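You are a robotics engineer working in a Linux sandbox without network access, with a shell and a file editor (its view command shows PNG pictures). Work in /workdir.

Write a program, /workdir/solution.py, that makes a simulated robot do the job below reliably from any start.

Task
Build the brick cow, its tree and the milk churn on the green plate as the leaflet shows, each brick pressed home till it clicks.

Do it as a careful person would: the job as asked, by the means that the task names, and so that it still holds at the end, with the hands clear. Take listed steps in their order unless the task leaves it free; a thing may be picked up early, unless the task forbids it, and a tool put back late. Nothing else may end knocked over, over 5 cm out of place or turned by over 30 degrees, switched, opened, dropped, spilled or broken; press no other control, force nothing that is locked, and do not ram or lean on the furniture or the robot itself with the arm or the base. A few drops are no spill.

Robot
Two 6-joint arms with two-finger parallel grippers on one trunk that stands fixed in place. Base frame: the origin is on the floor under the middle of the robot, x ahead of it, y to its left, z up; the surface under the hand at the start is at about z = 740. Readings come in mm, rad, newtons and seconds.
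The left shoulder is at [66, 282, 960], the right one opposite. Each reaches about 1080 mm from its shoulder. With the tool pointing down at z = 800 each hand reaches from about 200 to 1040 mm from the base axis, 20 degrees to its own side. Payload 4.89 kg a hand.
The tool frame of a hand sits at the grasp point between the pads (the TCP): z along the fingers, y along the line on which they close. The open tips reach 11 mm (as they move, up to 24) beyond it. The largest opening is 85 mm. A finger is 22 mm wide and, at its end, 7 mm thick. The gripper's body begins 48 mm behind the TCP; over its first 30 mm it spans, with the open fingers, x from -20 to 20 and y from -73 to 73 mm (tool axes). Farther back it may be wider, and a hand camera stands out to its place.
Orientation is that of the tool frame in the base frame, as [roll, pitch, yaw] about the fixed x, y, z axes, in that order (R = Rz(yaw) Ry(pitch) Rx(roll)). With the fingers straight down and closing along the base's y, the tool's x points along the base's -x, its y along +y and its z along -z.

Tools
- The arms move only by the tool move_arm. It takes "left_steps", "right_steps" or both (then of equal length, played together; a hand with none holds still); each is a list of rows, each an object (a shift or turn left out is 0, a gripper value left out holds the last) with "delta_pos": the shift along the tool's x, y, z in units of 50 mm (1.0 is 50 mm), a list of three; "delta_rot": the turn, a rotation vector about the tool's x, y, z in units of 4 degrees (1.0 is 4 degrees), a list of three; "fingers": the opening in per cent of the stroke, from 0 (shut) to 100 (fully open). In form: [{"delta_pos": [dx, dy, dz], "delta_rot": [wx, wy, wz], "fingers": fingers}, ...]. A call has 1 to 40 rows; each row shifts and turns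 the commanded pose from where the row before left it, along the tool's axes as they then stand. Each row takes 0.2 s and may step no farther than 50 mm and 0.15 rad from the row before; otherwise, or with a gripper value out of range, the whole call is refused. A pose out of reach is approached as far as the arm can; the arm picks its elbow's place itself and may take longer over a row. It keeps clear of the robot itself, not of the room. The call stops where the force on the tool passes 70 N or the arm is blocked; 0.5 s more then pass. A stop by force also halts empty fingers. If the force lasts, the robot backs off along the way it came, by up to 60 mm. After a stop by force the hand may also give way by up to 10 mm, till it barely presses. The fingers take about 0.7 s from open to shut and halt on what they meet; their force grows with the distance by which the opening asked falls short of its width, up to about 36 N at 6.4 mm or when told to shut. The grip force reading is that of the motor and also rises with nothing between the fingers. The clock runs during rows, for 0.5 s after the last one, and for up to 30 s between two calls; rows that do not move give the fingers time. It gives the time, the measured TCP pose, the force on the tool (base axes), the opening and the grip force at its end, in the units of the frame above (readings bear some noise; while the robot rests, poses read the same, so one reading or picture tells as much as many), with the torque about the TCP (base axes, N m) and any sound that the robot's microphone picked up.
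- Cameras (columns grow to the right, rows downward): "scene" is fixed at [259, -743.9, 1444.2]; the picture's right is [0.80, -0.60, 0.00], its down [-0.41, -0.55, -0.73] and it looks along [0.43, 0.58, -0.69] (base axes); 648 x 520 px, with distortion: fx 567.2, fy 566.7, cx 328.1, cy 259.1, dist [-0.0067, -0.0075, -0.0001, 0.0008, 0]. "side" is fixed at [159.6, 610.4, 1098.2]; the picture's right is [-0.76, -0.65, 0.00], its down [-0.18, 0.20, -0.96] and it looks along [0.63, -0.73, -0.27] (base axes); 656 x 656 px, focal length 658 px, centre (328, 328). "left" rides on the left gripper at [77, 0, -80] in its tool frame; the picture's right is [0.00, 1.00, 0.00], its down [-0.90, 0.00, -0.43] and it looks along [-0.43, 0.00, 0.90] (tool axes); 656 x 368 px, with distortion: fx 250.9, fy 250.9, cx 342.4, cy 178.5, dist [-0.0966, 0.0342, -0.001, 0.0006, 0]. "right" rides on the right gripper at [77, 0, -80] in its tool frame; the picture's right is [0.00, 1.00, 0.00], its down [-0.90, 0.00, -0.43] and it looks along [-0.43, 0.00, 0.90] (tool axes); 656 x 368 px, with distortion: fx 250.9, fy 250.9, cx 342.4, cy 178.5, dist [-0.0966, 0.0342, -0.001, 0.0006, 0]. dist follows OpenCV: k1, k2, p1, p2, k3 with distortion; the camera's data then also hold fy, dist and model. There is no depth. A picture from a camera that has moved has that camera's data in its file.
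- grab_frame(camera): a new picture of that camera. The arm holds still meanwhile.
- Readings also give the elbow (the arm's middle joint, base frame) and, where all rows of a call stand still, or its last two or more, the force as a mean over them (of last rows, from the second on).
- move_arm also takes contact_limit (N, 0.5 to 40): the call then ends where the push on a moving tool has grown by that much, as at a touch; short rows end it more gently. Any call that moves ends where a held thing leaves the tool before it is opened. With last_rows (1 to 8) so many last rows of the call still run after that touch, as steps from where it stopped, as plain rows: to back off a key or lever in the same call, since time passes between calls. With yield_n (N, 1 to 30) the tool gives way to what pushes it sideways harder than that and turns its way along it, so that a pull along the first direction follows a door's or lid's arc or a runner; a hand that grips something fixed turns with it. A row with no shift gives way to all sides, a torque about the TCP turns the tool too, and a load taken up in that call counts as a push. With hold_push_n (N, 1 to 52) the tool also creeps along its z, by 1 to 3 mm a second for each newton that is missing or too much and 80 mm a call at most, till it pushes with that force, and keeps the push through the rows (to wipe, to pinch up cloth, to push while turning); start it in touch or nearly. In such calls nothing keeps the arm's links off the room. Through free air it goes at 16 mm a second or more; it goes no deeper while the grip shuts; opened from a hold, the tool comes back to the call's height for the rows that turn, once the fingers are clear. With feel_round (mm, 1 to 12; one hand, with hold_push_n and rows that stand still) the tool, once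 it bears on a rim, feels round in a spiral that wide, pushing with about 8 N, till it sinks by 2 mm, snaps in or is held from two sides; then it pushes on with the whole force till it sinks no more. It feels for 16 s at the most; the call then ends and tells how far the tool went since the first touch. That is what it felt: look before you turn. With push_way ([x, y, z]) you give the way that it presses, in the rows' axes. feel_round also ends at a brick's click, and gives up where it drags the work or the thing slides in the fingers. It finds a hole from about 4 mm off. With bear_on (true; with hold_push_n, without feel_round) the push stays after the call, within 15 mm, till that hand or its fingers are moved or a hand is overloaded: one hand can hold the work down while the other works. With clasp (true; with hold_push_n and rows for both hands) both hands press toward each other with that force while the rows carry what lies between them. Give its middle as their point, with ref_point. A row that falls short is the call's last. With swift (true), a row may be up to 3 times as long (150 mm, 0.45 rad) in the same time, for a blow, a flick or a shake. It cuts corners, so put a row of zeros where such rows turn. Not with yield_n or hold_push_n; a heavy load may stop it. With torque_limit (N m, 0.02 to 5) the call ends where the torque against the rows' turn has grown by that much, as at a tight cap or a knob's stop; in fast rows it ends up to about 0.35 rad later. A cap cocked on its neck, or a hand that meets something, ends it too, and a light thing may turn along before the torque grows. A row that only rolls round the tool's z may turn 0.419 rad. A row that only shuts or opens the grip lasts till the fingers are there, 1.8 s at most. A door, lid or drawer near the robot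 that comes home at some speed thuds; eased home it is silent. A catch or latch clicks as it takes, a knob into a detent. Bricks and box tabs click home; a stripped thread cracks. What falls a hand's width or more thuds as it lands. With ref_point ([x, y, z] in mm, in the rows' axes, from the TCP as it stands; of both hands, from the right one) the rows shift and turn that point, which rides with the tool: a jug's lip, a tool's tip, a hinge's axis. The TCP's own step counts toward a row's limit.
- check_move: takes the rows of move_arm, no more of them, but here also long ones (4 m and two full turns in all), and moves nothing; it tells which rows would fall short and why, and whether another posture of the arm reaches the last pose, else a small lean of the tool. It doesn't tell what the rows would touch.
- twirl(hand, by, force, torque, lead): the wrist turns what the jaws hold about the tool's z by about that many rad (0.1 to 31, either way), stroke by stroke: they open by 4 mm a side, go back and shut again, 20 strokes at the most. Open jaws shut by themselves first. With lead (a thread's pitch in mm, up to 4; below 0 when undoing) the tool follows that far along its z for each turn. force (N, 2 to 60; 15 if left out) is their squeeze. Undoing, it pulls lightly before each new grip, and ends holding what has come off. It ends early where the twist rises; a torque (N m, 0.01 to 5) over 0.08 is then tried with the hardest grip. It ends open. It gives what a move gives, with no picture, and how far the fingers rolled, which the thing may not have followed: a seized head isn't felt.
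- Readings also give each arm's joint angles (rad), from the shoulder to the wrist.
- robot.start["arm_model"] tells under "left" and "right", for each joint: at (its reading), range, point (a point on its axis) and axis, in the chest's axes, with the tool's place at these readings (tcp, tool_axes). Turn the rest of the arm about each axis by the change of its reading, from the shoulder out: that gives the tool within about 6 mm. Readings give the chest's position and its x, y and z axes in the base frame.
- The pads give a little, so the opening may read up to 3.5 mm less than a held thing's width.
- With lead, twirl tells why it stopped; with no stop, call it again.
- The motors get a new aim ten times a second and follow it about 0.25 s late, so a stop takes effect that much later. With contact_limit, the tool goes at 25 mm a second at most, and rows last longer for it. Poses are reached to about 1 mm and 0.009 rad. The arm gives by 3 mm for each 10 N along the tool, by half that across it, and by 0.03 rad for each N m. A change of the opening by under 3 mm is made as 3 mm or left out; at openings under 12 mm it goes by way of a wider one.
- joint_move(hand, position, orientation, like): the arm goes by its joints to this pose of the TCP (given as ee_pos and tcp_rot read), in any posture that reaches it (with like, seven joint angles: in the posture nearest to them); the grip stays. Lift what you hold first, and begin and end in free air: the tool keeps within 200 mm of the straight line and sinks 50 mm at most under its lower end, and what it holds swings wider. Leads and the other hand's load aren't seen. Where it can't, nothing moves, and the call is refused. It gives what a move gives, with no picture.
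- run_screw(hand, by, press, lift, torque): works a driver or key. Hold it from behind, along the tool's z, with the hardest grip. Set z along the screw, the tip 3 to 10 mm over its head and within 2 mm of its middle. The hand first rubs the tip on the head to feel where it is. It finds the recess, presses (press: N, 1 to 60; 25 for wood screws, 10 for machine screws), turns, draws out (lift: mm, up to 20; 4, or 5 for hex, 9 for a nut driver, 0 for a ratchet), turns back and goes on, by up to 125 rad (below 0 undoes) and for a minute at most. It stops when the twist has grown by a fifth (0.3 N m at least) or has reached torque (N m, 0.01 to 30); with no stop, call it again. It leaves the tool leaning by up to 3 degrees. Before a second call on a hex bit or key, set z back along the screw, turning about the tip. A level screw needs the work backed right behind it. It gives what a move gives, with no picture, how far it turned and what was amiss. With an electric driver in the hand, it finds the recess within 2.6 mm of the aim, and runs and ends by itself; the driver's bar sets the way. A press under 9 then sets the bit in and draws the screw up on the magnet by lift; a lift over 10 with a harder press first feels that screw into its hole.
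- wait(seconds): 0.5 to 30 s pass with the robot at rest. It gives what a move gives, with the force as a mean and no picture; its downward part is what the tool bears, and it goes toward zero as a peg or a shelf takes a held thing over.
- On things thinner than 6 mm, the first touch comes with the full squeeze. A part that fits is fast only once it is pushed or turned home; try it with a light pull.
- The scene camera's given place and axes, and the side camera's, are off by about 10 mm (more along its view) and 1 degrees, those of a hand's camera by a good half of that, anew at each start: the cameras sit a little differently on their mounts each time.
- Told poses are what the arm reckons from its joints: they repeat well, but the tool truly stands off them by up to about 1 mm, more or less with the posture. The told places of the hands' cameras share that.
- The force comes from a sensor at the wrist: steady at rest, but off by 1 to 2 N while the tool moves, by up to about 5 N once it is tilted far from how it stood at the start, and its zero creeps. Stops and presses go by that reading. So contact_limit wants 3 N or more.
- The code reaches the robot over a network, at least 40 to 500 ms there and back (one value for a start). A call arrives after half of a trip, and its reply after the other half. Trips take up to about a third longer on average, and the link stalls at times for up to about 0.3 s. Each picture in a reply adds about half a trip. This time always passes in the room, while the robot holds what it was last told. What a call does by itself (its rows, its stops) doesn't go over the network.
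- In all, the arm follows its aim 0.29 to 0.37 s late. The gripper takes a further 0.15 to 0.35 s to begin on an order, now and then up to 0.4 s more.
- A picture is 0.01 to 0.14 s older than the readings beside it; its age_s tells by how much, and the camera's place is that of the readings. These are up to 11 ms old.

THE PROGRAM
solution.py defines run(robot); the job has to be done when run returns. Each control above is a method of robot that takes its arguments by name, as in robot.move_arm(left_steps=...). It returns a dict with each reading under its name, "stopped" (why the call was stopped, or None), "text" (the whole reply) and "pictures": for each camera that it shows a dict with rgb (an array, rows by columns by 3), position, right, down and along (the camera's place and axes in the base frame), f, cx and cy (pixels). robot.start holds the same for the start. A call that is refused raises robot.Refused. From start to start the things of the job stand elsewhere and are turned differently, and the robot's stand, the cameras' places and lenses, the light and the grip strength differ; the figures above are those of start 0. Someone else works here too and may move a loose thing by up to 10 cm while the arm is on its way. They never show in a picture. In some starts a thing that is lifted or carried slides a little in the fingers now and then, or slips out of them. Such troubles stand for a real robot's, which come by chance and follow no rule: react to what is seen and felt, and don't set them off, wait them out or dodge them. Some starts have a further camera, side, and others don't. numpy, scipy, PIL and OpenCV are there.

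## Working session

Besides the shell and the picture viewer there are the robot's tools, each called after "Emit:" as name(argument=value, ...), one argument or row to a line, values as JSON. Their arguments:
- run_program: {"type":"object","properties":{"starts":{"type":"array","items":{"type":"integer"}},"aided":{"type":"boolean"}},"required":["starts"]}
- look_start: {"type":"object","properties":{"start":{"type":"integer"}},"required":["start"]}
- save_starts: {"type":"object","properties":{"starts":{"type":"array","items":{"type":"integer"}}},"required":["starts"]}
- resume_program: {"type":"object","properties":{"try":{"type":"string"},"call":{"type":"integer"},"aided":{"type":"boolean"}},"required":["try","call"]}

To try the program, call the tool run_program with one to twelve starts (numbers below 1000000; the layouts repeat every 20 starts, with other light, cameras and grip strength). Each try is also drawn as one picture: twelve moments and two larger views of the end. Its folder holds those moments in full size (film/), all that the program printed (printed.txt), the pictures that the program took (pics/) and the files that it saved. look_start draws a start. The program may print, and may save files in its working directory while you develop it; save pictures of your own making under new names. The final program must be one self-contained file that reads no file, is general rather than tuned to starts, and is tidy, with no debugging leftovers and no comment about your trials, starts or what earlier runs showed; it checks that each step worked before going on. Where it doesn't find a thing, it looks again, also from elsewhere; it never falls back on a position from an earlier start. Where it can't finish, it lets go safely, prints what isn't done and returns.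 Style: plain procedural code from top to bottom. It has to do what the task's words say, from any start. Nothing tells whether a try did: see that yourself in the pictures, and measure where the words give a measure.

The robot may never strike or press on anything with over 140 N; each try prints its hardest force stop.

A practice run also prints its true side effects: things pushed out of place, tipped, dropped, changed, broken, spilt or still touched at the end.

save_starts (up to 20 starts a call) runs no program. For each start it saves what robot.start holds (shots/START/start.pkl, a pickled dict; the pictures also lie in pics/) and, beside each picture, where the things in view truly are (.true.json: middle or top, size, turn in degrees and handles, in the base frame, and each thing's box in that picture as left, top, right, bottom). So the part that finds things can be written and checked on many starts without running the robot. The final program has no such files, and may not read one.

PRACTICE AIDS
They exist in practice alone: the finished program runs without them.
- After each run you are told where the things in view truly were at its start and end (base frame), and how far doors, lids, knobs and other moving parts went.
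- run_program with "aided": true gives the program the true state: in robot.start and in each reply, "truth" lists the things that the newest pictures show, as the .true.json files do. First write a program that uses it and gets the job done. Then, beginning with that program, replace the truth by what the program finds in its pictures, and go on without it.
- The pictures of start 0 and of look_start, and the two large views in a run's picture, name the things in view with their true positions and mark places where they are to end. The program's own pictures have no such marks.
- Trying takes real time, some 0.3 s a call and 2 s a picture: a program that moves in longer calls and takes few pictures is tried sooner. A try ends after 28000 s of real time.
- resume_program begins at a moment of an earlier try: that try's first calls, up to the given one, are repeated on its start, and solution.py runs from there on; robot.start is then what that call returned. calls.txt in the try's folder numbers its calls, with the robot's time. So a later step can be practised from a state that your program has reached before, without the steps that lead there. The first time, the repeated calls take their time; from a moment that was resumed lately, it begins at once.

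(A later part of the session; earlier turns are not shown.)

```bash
        plates = [calibrate(hand) for hand in ('left', 'right')]
        if all(plate is not None for plate in plates):
            state['plate'], state['table'] = plates[1], np.mean([plate[2, 3] for plate in plates])
            state['foot'] = leaflet_foot(colour_map([masked(view) for view in views]))
            take_stock(views)
            return True
    return False

E
cat > src/5_plan.py <<'E'

# ---------------------------------------------------------------- planning

def seat_of(step):
    """A leaflet step's pose in the plate's frame."""
    _, u, v, level, quarters = step
    return flat((u - 6) * PITCH, (v - 4) * PITCH, THIN + level * BRICK, quarters * np.pi / 2)


def studs_under(kind, seat, built):
    """The studs that a part sits on, in its own frame."""
    below = [(PLATE, np.eye(4))] + built
    studs = np.vstack([carry(inv(seat) @ pose, np.c_[studs_of(other), np.full(len(studs_of(other)), KINDS[other][4])])
                       for other, pose in below])
    return studs[(abs(studs[:, 2]) < 1) & (outside(kind, studs) < 0)]


def grasps(kind):
    """The ways to hold a part: a cost, the tool's pose in the part's frame, the frame of the pinch and the width."""
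    shape, height, half = KINDS[kind][1], KINDS[kind][4], half_size(kind)
    count = {'box': 4, 'slope': 2, 'round': 24 if half[0] > 10 else 12}[shape]
    ways = []
    for yaw in np.arange(count) * 2 * np.pi / count:
        length, width = 2 * (half if abs(np.cos(yaw)) > 0.5 else half[::-1])
        offsets = [offset for offset in (0, 8, -8, 24, -24) if offset == 0 or abs(offset) < length / 2 - 14]
        for tilt in np.radians([0, 15, -15, 30, -30]) if width < 70 else []:
            for offset in offsets:
                pinch = flat(0, 0, 0, yaw) @ flat(offset, 0, height / 2)
                lowest = (6.5 if height == BRICK else 1.2) - height / 2
                tip = fingertip(width)
                pose = pinch @ stance((6 - tip) * np.sin(tilt), 0, lowest + tip * np.cos(tilt) + 11 * abs(np.sin(tilt)), 0, tilt)
                cost = (tilt / 0.26) ** 2 * (1.5 if height == BRICK else 6) + 1.5 * (width > length)
                ways.append({'cost': cost, 'pose': pose, 'pinch': pinch, 'width': width})
    return ways


def strain(hand, pose):
    """What a working pose costs the arm; infinite if it, or the pose just above it, is out of reach."""
    if not (reachable(hand, pose) and reachable(hand, raised(pose, 35))):
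        return np.inf
    span, azimuth = arm_span(hand, pose)
    return 0.1 * wrap(heading(pose) - azimuth) ** 2 + max(span - 760, 0) / 60


def crowding(pose, width, things):
    """What the lack of room costs a grasp; infinite if the fingers don't fit."""
    room = min(clearance(pose, hand_skin(width + more), things) for more in (0, 7))
    return np.inf if room < 2 else 0.3 * max(7 - room, 0)


def cheapest(options):
    """The best of (cost, plan, poses with the things round them), looking at the room only where it matters."""
    best = None
    for cost, plan, stops in sorted((one for one in options if one[0] < np.inf), key=lambda one: one[0]):
        if best is not None and cost >= best['cost']:
            break
        for pose, things in stops:
            cost += crowding(pose, plan['grasp']['width'], things) if cost < np.inf else 0
        if cost < (np.inf if best is None else best['cost']):
            best = {**plan, 'cost': cost}
    return best


def ways_to_seat(kind, seat, plate, built):
    """Each hand, grasp and turn of the part that can reach the seat, with its cost and the tool's pose there."""
    middle = studs_under(kind, seat, built).mean(0)
    turn = np.pi / 6 if half_size(kind)[0] < 10 else symmetry(kind)
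    ways = []
    for grasp in grasps(kind):
        for spin in (flat(0, 0, 0, yaw) for yaw in np.arange(0, 6.28, turn)):
            off_middle = np.hypot(*((spin @ grasp['pinch'])[:2, 3] - middle[:2]))
            pose = plate @ seat @ spin @ grasp['pose']
            for hand in SIDE if off_middle < 10 else []:
                cost = grasp['cost'] + 0.4 * off_middle + strain(hand, pose)
                if cost < np.inf:
                    ways.append((cost, {'hand': hand, 'grasp': grasp, 'seat': seat @ spin}, pose))
    return ways


def direct_plan(parts, ways):
    """The best way for one hand to take one of the parts straight to its seat, or None."""
    options = []
    for part in parts:
        things = obstacles(part)
        for cost, plan, pose in ways:
            pick = part['pose'] @ plan['grasp']['pose']
            cost += strain(plan['hand'], pick) + 0.3 * (plan['hand'] != state['busy'])
            options.append((cost, {**plan, 'part': part}, [(pick, things), (pose, things)]))
    return cheapest(options)


def free_spots(part, near):
    """Spots on the table with room for the part and the fingers, the nearest to the given place first."""
    radius = np.linalg.norm(half_size(part['kind']))
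    spots = np.stack(np.meshgrid(GRID_X[::10], GRID_Y[::10], [state['table']]), -1).reshape(-1, 3)
    spots = spots[[cv2.pointPolygonTest(state['safe area'], spot[:2].tolist(), True) > radius for spot in spots]]
    room = state['foot'][cell_of(spots)[1]] - spots[:, 0] - 40
    for kind, pose in obstacles(part):
        room = np.minimum(room, outside(kind, carry(inv(pose), spots)) - (25 if kind == PLATE else 0))
    order = np.argsort(np.linalg.norm(spots[:, :2] - near, axis=1) + 12 * np.maximum(radius + 35 - room, 0))
    return spots[order][room[order] > radius + 5]


def moving_plan(part, pose):
    """The best way for one hand to move a loose part to a pose on the table, or None."""
    things, options = obstacles(part), []
    for grasp in grasps(part['kind']):
        stops = [(where @ grasp['pose'], things) for where in (part['pose'], pose)]
        for hand in SIDE:
            cost = 0.5 * grasp['cost'] + 0.1 * np.hypot(*grasp['pinch'][:2, 3]) + sum(strain(hand, stop) for stop, _ in stops)
            options.append((cost, {'hand': hand, 'grasp': grasp, 'part': part, 'spot': pose}, stops))
    return cheapest(options)


def relay_plan(parts, ways):
    """The best way to put one of the parts where a hand can take it to its seat well, or None."""
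    best = None
    for part in parts:
        start = part['pose']
        for spot in free_spots(part, (0.75 * state['plate'][0, 3] + 100, 0))[:36:3]:
            for yaw in heading(start) + np.array([0, 0.7, -0.7, 1.6, -1.6]):
                first = moving_plan(part, flat(*spot, yaw))
                if first is not None and (best is None or first['cost'] + ways[0][0] < best['cost'] - 0.3):
                    part['pose'] = first['spot']
                    second = direct_plan([part], ways)
                    part['pose'] = start
                    if second is not None and (best is None or first['cost'] + second['cost'] < best['cost']):
                        best = {**first, 'cost': first['cost'] + second['cost']}
            if best is not None and best['cost'] < ways[0][0] + 2:
                return best
    return best


def plan_step(kind, seat):
    parts = [part for part in state['loose'] if part['kind'] == kind]
    things = [(PLATE, state['plate'])] + built_parts()
    ways = ways_to_seat(kind, seat, state['plate'], state['built'])
    ways = sorted(((cost, plan, pose) for cost, plan, pose in ways if clearance(pose, hand_skin(plan['grasp']['width']), things) > 2),
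                  key=lambda way: way[0])
    if not ways:
        return None
    direct = direct_plan(parts, ways)
    if direct is not None and direct['cost'] < ways[0][0] + 4:
        return direct
    relay = relay_plan(parts, ways)
    return relay if direct is None or relay is not None and relay['cost'] + 2.5 < direct['cost'] else direct


def building_cost(plate):
    """How awkward the seats are for the arms with the plate counted this way round."""
    built, total = [], 0
    for step in LEAFLET:
        things = [(kind, plate @ seat) for kind, seat in built]
        best = cheapest((cost, plan, [(pose, things)]) for cost, plan, pose in ways_to_seat(step[0], seat_of(step), plate, built))
        total += 1000 if best is None else best['cost']
        built.append((step[0], seat_of(step)))
    return total

E
cat > src/6_act.py <<'E'

# ---------------------------------------------------------------- handling a part

def viewpoint(hand, pose, aheads, ups, skin):
    """A pose above and ahead of a working pose from which the camera sees that place well, or None."""
    things = obstacles()
    for up in ups:
        for ahead in aheads:
            there = raised(pose @ flat(-ahead, 0, 0), up)
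            above = raised(pose, there[2, 3] - pose[2, 3])
            if reachable(hand, there) and all(clearance(one, skin, things) > 8 for one in [above] + between(hand, above, there, 15)):
                return there
    return None


def sight_part(plan, opening):
    """Looks at the part from close by and corrects its pose. False if it isn't where it was."""
    hand, part, kind = plan['hand'], plan['part'], plan['part']['kind']
    length = half_size(kind).max()
    pose = part['pose'] @ plan['grasp']['pose']
    there = viewpoint(hand, pose, [a for a in (55, 40, 25, 10, -5) if a < 88 - length], (45, 65, 90, 120, 160), hand_skin(opening))
    if not travel(hand, drawn_in(hand, raised(pose, 160)) if there is None else there, opening):
        return False
    view = masked(look(hand), built_parts())
    yaws = heading(part['pose']) + np.linspace(-1, 1, 9) * (5 / length if length > 10 else 0)
    _, share, pose = scan([view], kind, square_round(part['pose'][:2, 3], 7), part['pose'][2, 3], yaws)
    six, agreed = fit(view, [(kind, pose)], pose, (3, 3, 0.6, 0, 0, 0.1 * (length > 10)))
    trace('sight', kind, 'scan', share, 'fit', agreed, 'moved', deg6(inv(part['pose']) @ pose @ nudge(six))[[0, 1, 2, 5]])  # DEV
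    if share < 0.35 or agreed < 0.4:
        return False
    part['pose'] = pose @ nudge(six)
    return True


def grip_seen(view, held, slack):
    """How the held part seems to have moved about the pinch, and how well it agrees with the picture."""
    pose = view['tool'] @ held['grip']
    return fit(view, [(held['kind'], pose)], pose @ held['pinch'], slack, (4, 3, 2, 1.5, 1.5))


def shift_grip(held, six):
    held['grip'] = held['grip'] @ held['pinch'] @ nudge(six) @ inv(held['pinch'])


def pick(plan):
    """Takes the part. False, with the hand open and above the table, if that fails."""
    hand, part, grasp = plan['hand'], plan['part'], plan['grasp']
    kind, width, things = part['kind'], grasp['width'], obstacles(part)
    opening = width + next((more for more in (14, 10) if clearance(part['pose'] @ grasp['pose'], hand_skin(width + more), things) > 4), 7)
    if not sight_part(plan, opening):
        return False
    pose = part['pose'] @ grasp['pose']
    above = drawn_in(hand, raised(pose, max(state['aim'][hand][2, 3] - pose[2, 3], 28)))
    if not (move(hand, above, raised(pose, 26)) and move(hand, pose, step=5, contact_limit=5)):
        move(hand, above)
        return False
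    held = {'hand': hand, 'kind': kind, 'width': width, 'pinch': grasp['pinch'], 'from': part['pose']}
    set_fingers(hand, 0)
    state['held'] = held
    if holding():
        view = look(hand)
        held['grip'] = inv(view['tool']) @ part['pose']
        off = six_of(inv(part['pose'] @ grasp['pinch']) @ view['tool'] @ inv(grasp['pose']) @ grasp['pinch'])
        round_one = KINDS[kind][1] == 'round'
        shift_grip(held, off * (0, 1, 0, 0, 0, not round_one))
        held['slack'] = (3, 0.4, 0, 0, 0, 0.005 if not round_one else 0.1 * (width > 20))
        six, agreed = grip_seen(view, held, held['slack'])
        trace('gripped', reading(hand, 'gripper_width'), reading(hand, 'gripper_force'), 'off', deg6(nudge(off)), 'seen', deg6(nudge(six))[[0, 1, 5]], agreed, 'free', deg6(nudge(grip_seen(view, held, (3, .4, 3, 0, .1, .005))[0]))[[0, 2, 4]])  # DEV
        if agreed > 0.3 and abs(six[0]) < 2.5:
            shift_grip(held, six * (0, 1, 0, 0, 0, 1))
            held['bias'], held['agreed'] = six[0], agreed
            state['loose'] = [other for other in state['loose'] if other is not part]
            move(hand, drawn_in(hand, raised(pose, 32)), step=16)
            return True
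    state['held'] = None
    set_fingers(hand, opening)
    move(hand, above)
    return False


def check_grip(view):
    """Whether the part still sits in the fingers as it was taken."""
    held = state['held']
    six, agreed = grip_seen(view, held, held['slack'])
    trace('held', 'dx', six[0] - held['bias'], deg6(nudge(six))[[1, 5]], agreed, 'free', deg6(nudge(grip_seen(view, held, (3, .4, 3, 0, .1, .005))[0]))[[0, 2, 4]])  # DEV
    if abs(six[0] - held['bias']) > 0.8 or agreed < 0.6 * held['agreed']:
        return False
    shift_grip(held, six * (0, 0.5, 0, 0, 0, 0.5))
    return True


def let_go():
    """Opens the fingers a little and lifts them off the part."""
    held, state['held'] = state['held'], None
    set_fingers(held['hand'], held['width'] + 7)
    move(held['hand'], drawn_in(held['hand'], raised(state['aim'][held['hand']], 32)), step=16)


def set_down(spot):
    """Stands the held part on the table."""
    held = state['held']
    hand, pose = held['hand'], spot @ inv(held['grip'])
    if travel(hand, drawn_in(hand, raised(pose, 32))) and holding():
        move(hand, raised(pose, 12))
        move(hand, raised(pose, -2), step=2.5, contact_limit=4, pressing=True)
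        trace('set down', deg6(inv(pose) @ tool(hand)), np.array(reading(hand, 'wrist_force')))  # DEV
    if holding():
        state['aim'][hand] = tool(hand)
        state['loose'].append({'kind': held['kind'], 'pose': spot})
        let_go()


def sight_seat(view, seat):
    """Measures the plate anew and gives the seat's pose from the studs round it; None if the plate isn't there."""
    held = state['held']
    view = masked(view, [] if held is None else [(held['kind'], view['tool'] @ held['grip'])])
    plate, bare = state['plate'], masked(view, built_parts())
    bare['seen'] *= view['seen']
    yaws = heading(plate) + np.radians([-1.5, 0, 1.5])
    near, far = (scan([bare], PLATE, square_round(plate[:2, 3], span), plate[2, 3], yaws) for span in (4, 20))
    rough = far[2] if far[0] > 1.15 * near[0] else near[2]
    plate = flat(*(rough - plate)[:2, 3], 0) @ plate @ flat(0, 0, 0, heading(rough) - heading(plate))
    parts = [(PLATE, plate)] + [(kind, plate @ pose) for kind, pose in state['built']]
    six, agreed = fit(view, parts, plate, (3, 3, 1, 0.003, 0.003, 0.03))
    trace('plate', deg6(inv(state['plate']) @ plate @ nudge(six)), 'scan', near[1], far[1], 'fit', agreed)  # DEV
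    if agreed < 0.5:
        return None
    state['plate'] = plate @ nudge(six)
    pose, parts = state['plate'] @ seat, [(PLATE, state['plate'])] + built_parts()
    six, agreed = fit(view, parts, pose, (0.4, 0.4, 0, 0, 0, 0.003), (2, 1.5, 1.5), within=np.linalg.norm(half_size(held['kind'])) + 14)
    trace('seat', deg6(nudge(six))[[0, 1, 5]], agreed)  # DEV
    return pose @ nudge(six)


def away_from_neighbours(kind, seat):
    """The direction, in the seat's frame, that leads away from a brick which the part will touch at its side."""
    for other, pose in state['built']:
        there = (inv(seat) @ pose)[:3, 3]
        if abs(there[2]) < 1 and outside(other, carry(inv(pose) @ seat, np.c_[top_outline(kind)[0], 0 * top_outline(kind)[0][:, 0]])).min() < 1:
            return -there[:2] / np.linalg.norm(there[:2])
    return np.zeros(2)


def line_up(pose, away, studs):
    """Brings the held part to rest just over its studs. Each approach is a step big enough for the arm to make exactly."""
    held = state['held']
    hand, to_tool = held['hand'], inv(held['grip'])
    aside, hover = pose @ flat(*2.5 * away, 10.5, 0.022) @ to_tool, pose @ flat(0, 0, 7) @ to_tool
    way = [raised(aside, max(state['aim'][hand][2, 3] - aside[2, 3], 3))]
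    for _ in range(5):
        if not (move(hand, *way, aside) and move(hand, hover) and holding()):
            return False
        miss = np.linalg.norm((carry(inv(pose) @ tool(hand) @ held['grip'], studs) - studs)[:, :2], axis=1).max()
        trace('hover', deg6(inv(pose) @ tool(hand) @ held['grip']), miss)  # DEV
        if miss < 0.4:
            break
        way = []
    return True


def press(hand, seated, force, lowest):
    """Pushes down in small steps till the click, the force or the lowest height over the seated pose. True at a click."""
    idle, start = reading(hand, 'wrist_force')[2], state['aim'][hand]
    clearing = start[2, 3] - seated[2, 3]
    for depth in np.arange(-1, 16, 2):
        moved = move(hand, raised(start, -clearing - depth), pressing=True, step=4)
        clicked = 'click' in str(state['reply'].get('heard'))
        push, height = reading(hand, 'wrist_force')[2] - idle, tool(hand)[2, 3] - seated[2, 3]
        trace(' press', depth, 'h', height, 'F', push, 'xy', deg6(inv(seated) @ tool(hand))[[0, 1, 3, 4, 5]], clicked)  # DEV
        if clicked or not moved or push > force or height < lowest:
            break
    move(hand, raised(start, height - clearing + 0.3), pressing=True)
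    return clicked


def seat_part(seat):
    """Carries the held part to its seat and presses it home, looking anew for each try. True once it has clicked."""
    held = state['held']
    hand, kind = held['hand'], held['kind']
    studs, away = studs_under(kind, seat, state['built']), away_from_neighbours(kind, seat)
    for ahead, aside in ((0, 0), (0, 0), (0.9, 0), (-0.9, 0), (0, 0.9), (0, -0.9)):
        pose = state['plate'] @ seat @ inv(held['grip'])
        there = viewpoint(hand, pose, (40, 25, 10, -5), (27, 45, 70, 100, 130), hand_skin(held['width'], held))
        if not (travel(hand, drawn_in(hand, raised(pose, 130)) if there is None else there) and holding()):
            return False
        view = look(hand)
        if not check_grip(view):
            return False
        pose = sight_seat(view, seat)
        if pose is None:
            return False
        pose = pose @ flat(*(0.3 * away + held['pinch'][:2, :2] @ (ahead, aside)), 0)
        if not line_up(pose, away, studs):
            return False
        if press(hand, pose @ inv(held['grip']), 11 + 2.2 * len(studs), -0.5):
            let_go()
            return True
        trace('!no click', kind)  # DEV
        move(hand, raised(state['aim'][hand], 10))
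    return False

E
cat > src/7_main.py <<'E'

# ---------------------------------------------------------------- the job

def search(kind, xy):
    """Looks for a part round the spot where it was last seen, then all over the table."""
    trace('!search', kind, xy)  # DEV
    for shift in (None, 0, 50):
        take_stock(views_round(xy) if shift is None else survey(shift))
        if any(part['kind'] == kind for part in state['loose']):
            return True
    return False


def add_part(step):
    """Does one step of the leaflet. True once its part has clicked home."""
    kind, seat = step[0], seat_of(step)
    last_seen = state['plate'][:2, 3]
    for _ in range(12):
        if not any(part['kind'] == kind for part in state['loose']) and not search(kind, last_seen):
            return False
        plan = plan_step(kind, seat)
        if plan is None:
            trace('!no plan', kind)  # DEV
            return False
        last_seen = plan['part']['pose'][:2, 3]
        trace('PLAN', len(state['built']), kind, plan['hand'], 'relay %s' % plan['spot'][:2, 3] if 'spot' in plan else 'direct', plan['cost'], 'at', last_seen, 'grasp', deg6(plan['grasp']['pinch'])[[0, 1, 5]], 'tilt', np.degrees(np.arcsin((inv(plan['grasp']['pinch']) @ plan['grasp']['pose'])[0, 2])))  # DEV
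        if not pick(plan):
            search(kind, last_seen)
            continue
        if 'spot' in plan:
            set_down(plan['spot'])
        elif seat_part(plan['seat']):
            state['built'].append((kind, seat))
            return True
        elif holding():
            trace('!put back', kind)  # DEV
            set_down(state['held']['from'])
        if state['held'] is not None:
            trace('!dropped', kind)  # DEV
            last_seen = tool(plan['hand'])[:2, 3]
            let_go()
            search(kind, last_seen)
    return False


def run(robot):
    state.clear()
    state.update({'robot': robot, 'reply': robot.start, 'busy': None, 'held': None, 'skins': {},
                  'mount': {hand: CAMERA_MOUNT for hand in SIDE}, 'wood': {hand: np.float32([0.17, -0.4, 5.1]) for hand in SIDE},
                  'table': TABLE_GUESS, 'foot': np.full(len(GRID_Y), 2 * GRID_X[-1]), 'safe area': None,
                  'plate': None, 'built': [], 'loose': [], 'strays': []})
    state['aim'] = {hand: tool(hand) for hand in SIDE}
    if get_ready():
        state['plate'] = min(state['plate'], state['plate'] @ flat(0, 0, 0, np.pi), key=building_cost)
        for step in LEAFLET:
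            if not add_part(step):
                break
    park()
    left = [step[0] for step in LEAFLET[len(state['built']):]]
    print('Not done: ' + ', '.join(left) if left else 'The cow, the tree and the churn are built.')
E
./build.sh dev
```

```text
1193 solution.py
```

Emit:
run_program(
  starts=[0],
)

```text
start 0: the program ran to its end; ended at 877 s after 589 calls; force stops 0; side effects: none; picture: runs/011_start0/film.png
truly, at the start (base frame, mm): green base plate middle [662.0, -116.0, 745.0], turned 34.0 degrees; black two-by-two brick middle [726.0, 323.0, 752.0], turned -10.0 degrees; black two-by-two brick middle [663.0, -407.0, 752.0], turned -46.0 degrees; white two-by-two brick middle [694.0, -486.0, 752.0], turned 137.0 degrees; white two-by-two brick middle [917.0, 185.0, 752.0], turned 135.0 degrees; white two-by-six brick middle [937.0, 48.0, 752.0], turned 92.0 degrees; brown two-by-two brick middle [727.0, 46.0, 752.0], turned 88.0 degrees; white two-by-two brick middle [590.0, 152.0, 752.0], turned -167.0 degrees; brown two-by-three brick middle [675.0, 220.0, 752.0], turned 168.0 degrees; white two-by-four building plate middle [803.0, 44.0, 745.0], turned -130.0 degrees; red two-by-three brick middle [637.0, 55.0, 752.0], turned 40.0 degrees; white two-by-four brick middle [661.0, -343.0, 752.0], turned -171.0 degrees; brown two-by-four brick middle [829.0, 183.0, 752.0], turned 179.0 degrees; pink two-by-two sloped brick middle [626.0, -562.0, 752.0], turned 172.0 degrees; yellow round brick middle [570.0, -513.0, 752.0], turned 98.0 degrees; yellow round brick middle [720.0, -266.0, 752.0], turned 82.0 degrees
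truly, at the end (base frame, mm): green base plate middle [663.0, -118.0, 745.0], turned 34.0 degrees; black two-by-two brick middle [659.0, -82.0, 758.0], turned -56.0 degrees; black two-by-two brick middle [712.0, -47.0, 758.0], turned 34.0 degrees; white two-by-two brick middle [659.0, -82.0, 777.0], turned -146.0 degrees; white two-by-two brick middle [685.0, -64.0, 816.0], turned -146.0 degrees; white two-by-six brick middle [685.0, -64.0, 797.0], turned -146.0 degrees; brown two-by-two brick middle [712.0, -47.0, 816.0], turned 124.0 degrees; white two-by-two brick middle [712.0, -47.0, 777.0], turned 124.0 degrees; brown two-by-three brick middle [652.0, -87.0, 816.0], turned -146.0 degrees; white two-by-four building plate middle [699.0, -56.0, 829.0], turned -146.0 degrees; red two-by-three brick middle [652.0, -87.0, 835.0], turned 34.0 degrees; white two-by-four brick middle [646.0, -91.0, 854.0], turned -146.0 degrees; brown two-by-four brick middle [659.0, -82.0, 873.0], turned 124.0 degrees; pink two-by-two sloped brick middle [632.0, -100.0, 873.0], turned -146.0 degrees; yellow round brick middle [639.0, -67.0, 893.0], turned 162.0 degrees; yellow round brick middle [665.0, -107.0, 893.0], turned 129.0 degrees
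90|136 !put back black 2x2
438|646 !put back yellow round
452|667 !put back yellow round
466|689 !put back yellow round
The cow, the tree and the churn are built.
calls 590 real s 353
```

View /workdir/runs/011_start0/film.png

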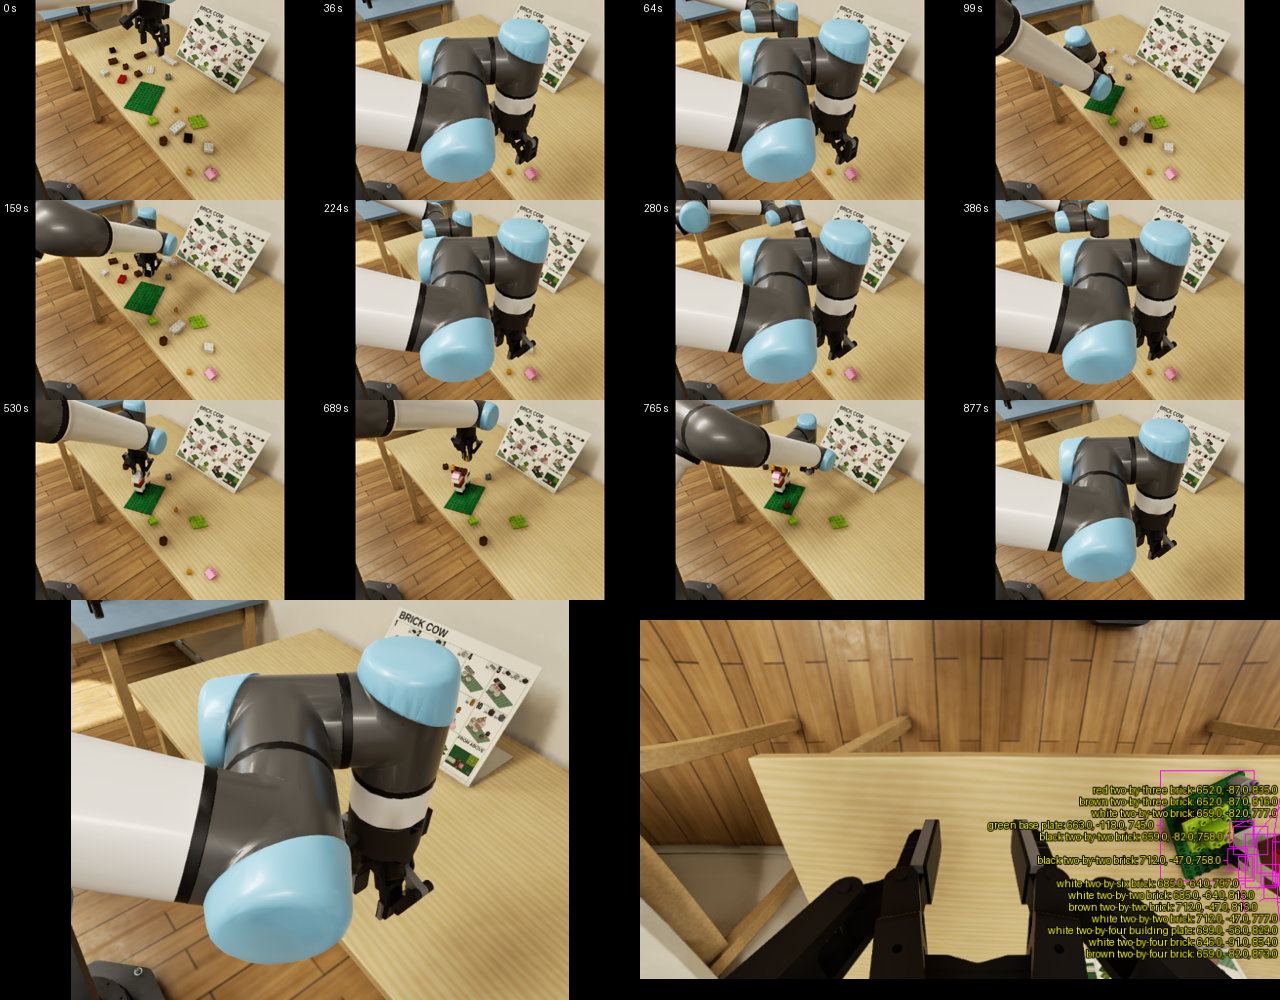

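```bash
cd /workdir; cp -r src /workdir/dev/src_011; wc -l src/*; grep -v ' press \|reply' runs/011_start0/trace.txt | cut -d' ' -f2- | cut -c1-130 | head -90
```

```text
  205 src/1_head.py
  120 src/2_arm.py
  320 src/3_see.py
   87 src/4_survey.py
  158 src/5_plan.py
  201 src/6_act.py
   60 src/7_main.py
 1151 total
calibrated left [-1.00 0.91 -4.58 -0.54 0.48 -0.04] plate [661.74 -115.78 738.59 -0.09 -0.02 33.61] worst [0.05 0.10 0.11 0.21 0.2
calibrated right [-0.65 4.17 -5.35 -0.12 -0.07 0.02] plate [662.04 -115.70 739.62 -0.14 -0.03 33.57] worst [0.10 0.15 0.16 0.11 0.
stock 20 20 of 20 strays []
PLAN 0 black 2x2 right direct 0.47 at [663.00 -407.00] grasp [0.00 0.00 -90.01] tilt 0.00
sight black 2x2 scan 0.76 fit 0.90 moved [-0.06 0.25 -0.55 -0.53]
gripped 31.40 35.80 off [0.42 -0.04 0.01 -0.10 -0.29 -0.10] seen [1.45 0.09 0.00] 0.61 free [1.51 -0.31 0.90]
held dx -0.95 [0.15 0.02] 0.71 free [0.10 0.93 -1.17]
!put back black 2x2
set down [0.43 0.04 0.20 -0.07 0.11 -0.13] [0.10 0.20 1.50]
PLAN 0 black 2x2 right direct 0.47 at [662.78 -406.87] grasp [0.00 0.00 -90.01] tilt 0.00
sight black 2x2 scan 0.70 fit 0.93 moved [0.09 0.43 -0.28 0.17]
gripped 31.40 35.50 off [-0.19 0.51 -0.61 -0.06 0.01 0.03] seen [1.42 0.13 0.02] 0.64 free [1.79 -0.75 0.88]
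held dx -0.77 [0.19 -0.16] 0.69 free [0.53 0.34 -0.91]
plate [-0.42 -0.52 0.17 0.06 -0.08 0.00] scan 0.34 0.34 fit 0.99
seat [0.00 0.03 -0.03] 1.00
hover [-0.60 -0.22 7.42 -0.10 0.11 0.23] 0.68
hover [0.21 0.30 6.53 -0.10 0.16 0.18] 0.40
hover [0.15 -0.00 6.83 -0.10 0.11 0.18] 0.18
PLAN 1 black 2x2 left direct 0.80 at [725.00 322.00] grasp [0.00 0.00 -90.01] tilt 0.00
sight black 2x2 scan 0.78 fit 0.94 moved [0.25 -0.24 -0.69 -2.80]
gripped 31.40 35.50 off [0.72 0.13 -0.05 -0.25 0.24 -0.08] seen [-0.01 0.12 0.02] 0.76 free [0.83 -0.62 -1.46]
held dx 0.19 [-0.16 -0.01] 0.73 free [0.68 -0.45 -0.94]
plate [0.00 0.27 -0.99 -0.01 0.07 -0.06] scan 0.52 0.52 fit 0.95
seat [-0.01 -0.00 -0.00] 0.98
hover [-0.34 -0.26 7.03 -0.04 -0.18 -0.07] 0.44
hover [-0.35 -0.15 6.93 -0.04 0.22 0.04] 0.39
PLAN 2 white 2x2 left direct 0.37 at [590.00 152.00] grasp [0.00 0.00 0.00] tilt 0.00
sight white 2x2 scan 0.92 fit 0.90 moved [-0.51 0.15 -0.06 0.73]
gripped 31.40 35.60 off [0.24 -0.07 0.22 -0.29 -0.29 0.13] seen [-0.02 0.06 -0.02] 0.99 free [0.63 -0.53 -0.90]
held dx -0.01 [-0.09 -0.00] 0.82 free [0.39 -0.47 -0.17]
plate [0.35 0.60 -0.65 0.00 -0.05 -0.00] scan 0.48 0.48 fit 0.95
seat [-0.02 0.02 -0.01] 0.90
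hover [0.25 0.05 7.09 0.15 -0.14 -0.22] 0.29
PLAN 3 white 2x2 right direct 0.68 at [693.00 -486.00] grasp [0.00 0.00 -90.01] tilt 0.00
sight white 2x2 scan 0.89 fit 0.98 moved [0.78 0.28 0.22 2.01]
gripped 31.40 36.30 off [0.48 -0.43 -0.26 0.24 -0.24 -0.18] seen [0.38 0.08 -0.12] 0.89 free [0.41 0.22 -0.83]
held dx -0.07 [0.13 -0.09] 0.89 free [0.56 0.00 -0.96]
plate [-0.17 -0.31 1.65 0.01 0.07 -0.31] scan 0.41 0.41 fit 0.95
seat [0.14 0.04 0.06] 0.90
hover [-0.53 0.40 6.63 0.13 0.18 -0.21] 0.70
hover [0.07 -0.38 6.74 -0.04 -0.00 -0.04] 0.39
PLAN 4 white 2x6 left relay [ 800. -210.] 3.99 at [936.00 47.00] grasp [0.00 0.00 180.01] tilt 30.00
sight white 2x6 scan 0.72 fit 0.98 moved [0.66 -0.30 -0.28 1.35]
gripped 31.40 35.60 off [0.30 0.43 0.49 0.30 -0.17 -0.13] seen [-0.28 -0.10 -0.23] 0.96 free [0.30 -0.22 -0.13]
set down [-0.51 0.28 0.50 -0.00 0.15 0.05] [-1.20 -0.10 2.00]
PLAN 4 white 2x6 right direct 0.40 at [800.00 -210.00] grasp [0.00 0.00 180.01] tilt 0.00
sight white 2x6 scan 0.90 fit 1.00 moved [-1.17 -0.55 0.32 -0.05]
gripped 31.40 35.20 off [-0.60 -0.05 -0.66 0.09 -0.11 0.18] seen [0.08 0.03 -0.07] 0.99 free [-0.06 0.26 -0.21]
held dx -0.09 [0.12 0.06] 0.92 free [-0.23 0.39 -0.08]
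plate [-0.27 0.02 -0.20 -0.09 -0.04 -0.03] scan 0.30 0.30 fit 0.92
seat [-0.08 0.03 -0.07] 0.88
hover [0.21 0.36 7.21 -0.04 -0.07 0.19] 0.54
hover [0.38 0.22 6.61 -0.11 -0.07 -0.27] 0.58
hover [0.18 0.61 7.21 0.01 0.04 -0.16] 0.75
hover [-0.24 0.13 6.52 -0.05 0.04 -0.16] 0.35
PLAN 5 brown 2x2 right direct 0.37 at [726.00 45.00] grasp [0.00 0.00 -90.01] tilt 0.00
sight brown 2x2 scan 0.79 fit 0.95 moved [0.90 -0.67 -0.27 -1.50]
gripped 31.40 35.50 off [0.36 0.57 0.44 -0.13 -0.19 0.16] seen [0.45 0.07 0.05] 0.79 free [-1.13 1.69 0.87]
held dx -0.06 [0.15 -0.01] 0.82 free [0.80 -0.30 -0.24]
plate [0.45 -0.13 0.04 0.06 -0.23 -0.18] scan 0.19 0.19 fit 0.90
seat [0.03 0.02 -0.01] 0.97
hover [0.75 -0.16 6.66 0.04 0.18 -0.01] 0.77
hover [0.01 0.78 7.65 0.16 -0.28 0.11] 0.79
hover [0.06 -0.37 6.76 -0.07 0.18 0.05] 0.38
PLAN 6 white 2x2 left direct 1.35 at [916.00 185.00] grasp [0.00 0.00 -90.01] tilt 0.00
sight white 2x2 scan 0.90 fit 1.00 moved [0.36 0.23 -0.24 0.56]
gripped 31.40 36.00 off [-0.16 0.09 -0.20 -0.32 -0.09 0.02] seen [0.05 -0.04 0.04] 0.96 free [0.01 0.17 -0.39]
held dx -0.06 [0.15 -0.12] 0.96 free [0.64 -0.41 -1.08]
plate [0.29 0.25 -0.91 -0.07 0.03 -0.03] scan 0.29 0.29 fit 0.89
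seat [-0.02 -0.06 0.08] 0.89
hover [-0.29 -0.34 5.98 -0.14 0.07 0.22] 0.49
hover [0.83 0.24 6.78 0.03 -0.34 0.28] 0.91
hover [-0.45 -0.39 7.08 -0.03 0.01 -0.13] 0.62
hover [-0.01 -0.22 6.68 -0.03 0.06 -0.24] 0.25
PLAN 7 brown 2x3 left direct 0.69 at [674.00 219.00] grasp [-8.00 0.00 180.01] tilt 0.00
sight brown 2x3 scan 0.84 fit 0.99 moved [0.30 -0.77 -0.48 -1.74]
gripped 31.40 35.90 off [-0.33 -0.05 0.25 -0.10 -0.09 0.16] seen [0.25 -0.02 -0.12] 0.95 free [0.72 -0.37 -0.58]
held dx 0.06 [0.13 0.04] 0.83 free [1.24 -0.70 -1.00]
plate [-0.15 -0.25 -0.20 -0.04 0.09 -0.13] scan 0.47 0.47 fit 0.96
seat [-0.18 -0.05 0.02] 0.97
hover [-0.51 -0.55 7.33 -0.07 0.22 -0.14] 0.76
hover [0.42 0.14 7.38 0.22 -0.24 0.08] 0.45
hover [0.16 -0.04 6.93 0.04 0.16 0.03] 0.17
PLAN 8 red 2x3 left direct 0.56 at [637.00 54.00] grasp [0.00 0.00 0.00] tilt 0.00
sight red 2x3 scan 0.83 fit 0.99 moved [0.19 0.57 -0.73 0.27]
gripped 31.40 35.70 off [-0.17 0.27 -0.20 -0.07 0.13 -0.22] seen [-0.25 0.14 -0.02] 0.93 free [-0.52 0.44 -0.28]
held dx -0.04 [-0.03 -0.07] 0.93 free [-0.51 0.35 -0.17]
plate [0.02 0.54 0.35 -0.00 -0.04 0.01] scan 0.44 0.44 fit 0.94
seat [0.09 0.03 0.03] 0.86
hover [0.21 -0.33 6.64 -0.07 0.09 0.18] 0.45
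```

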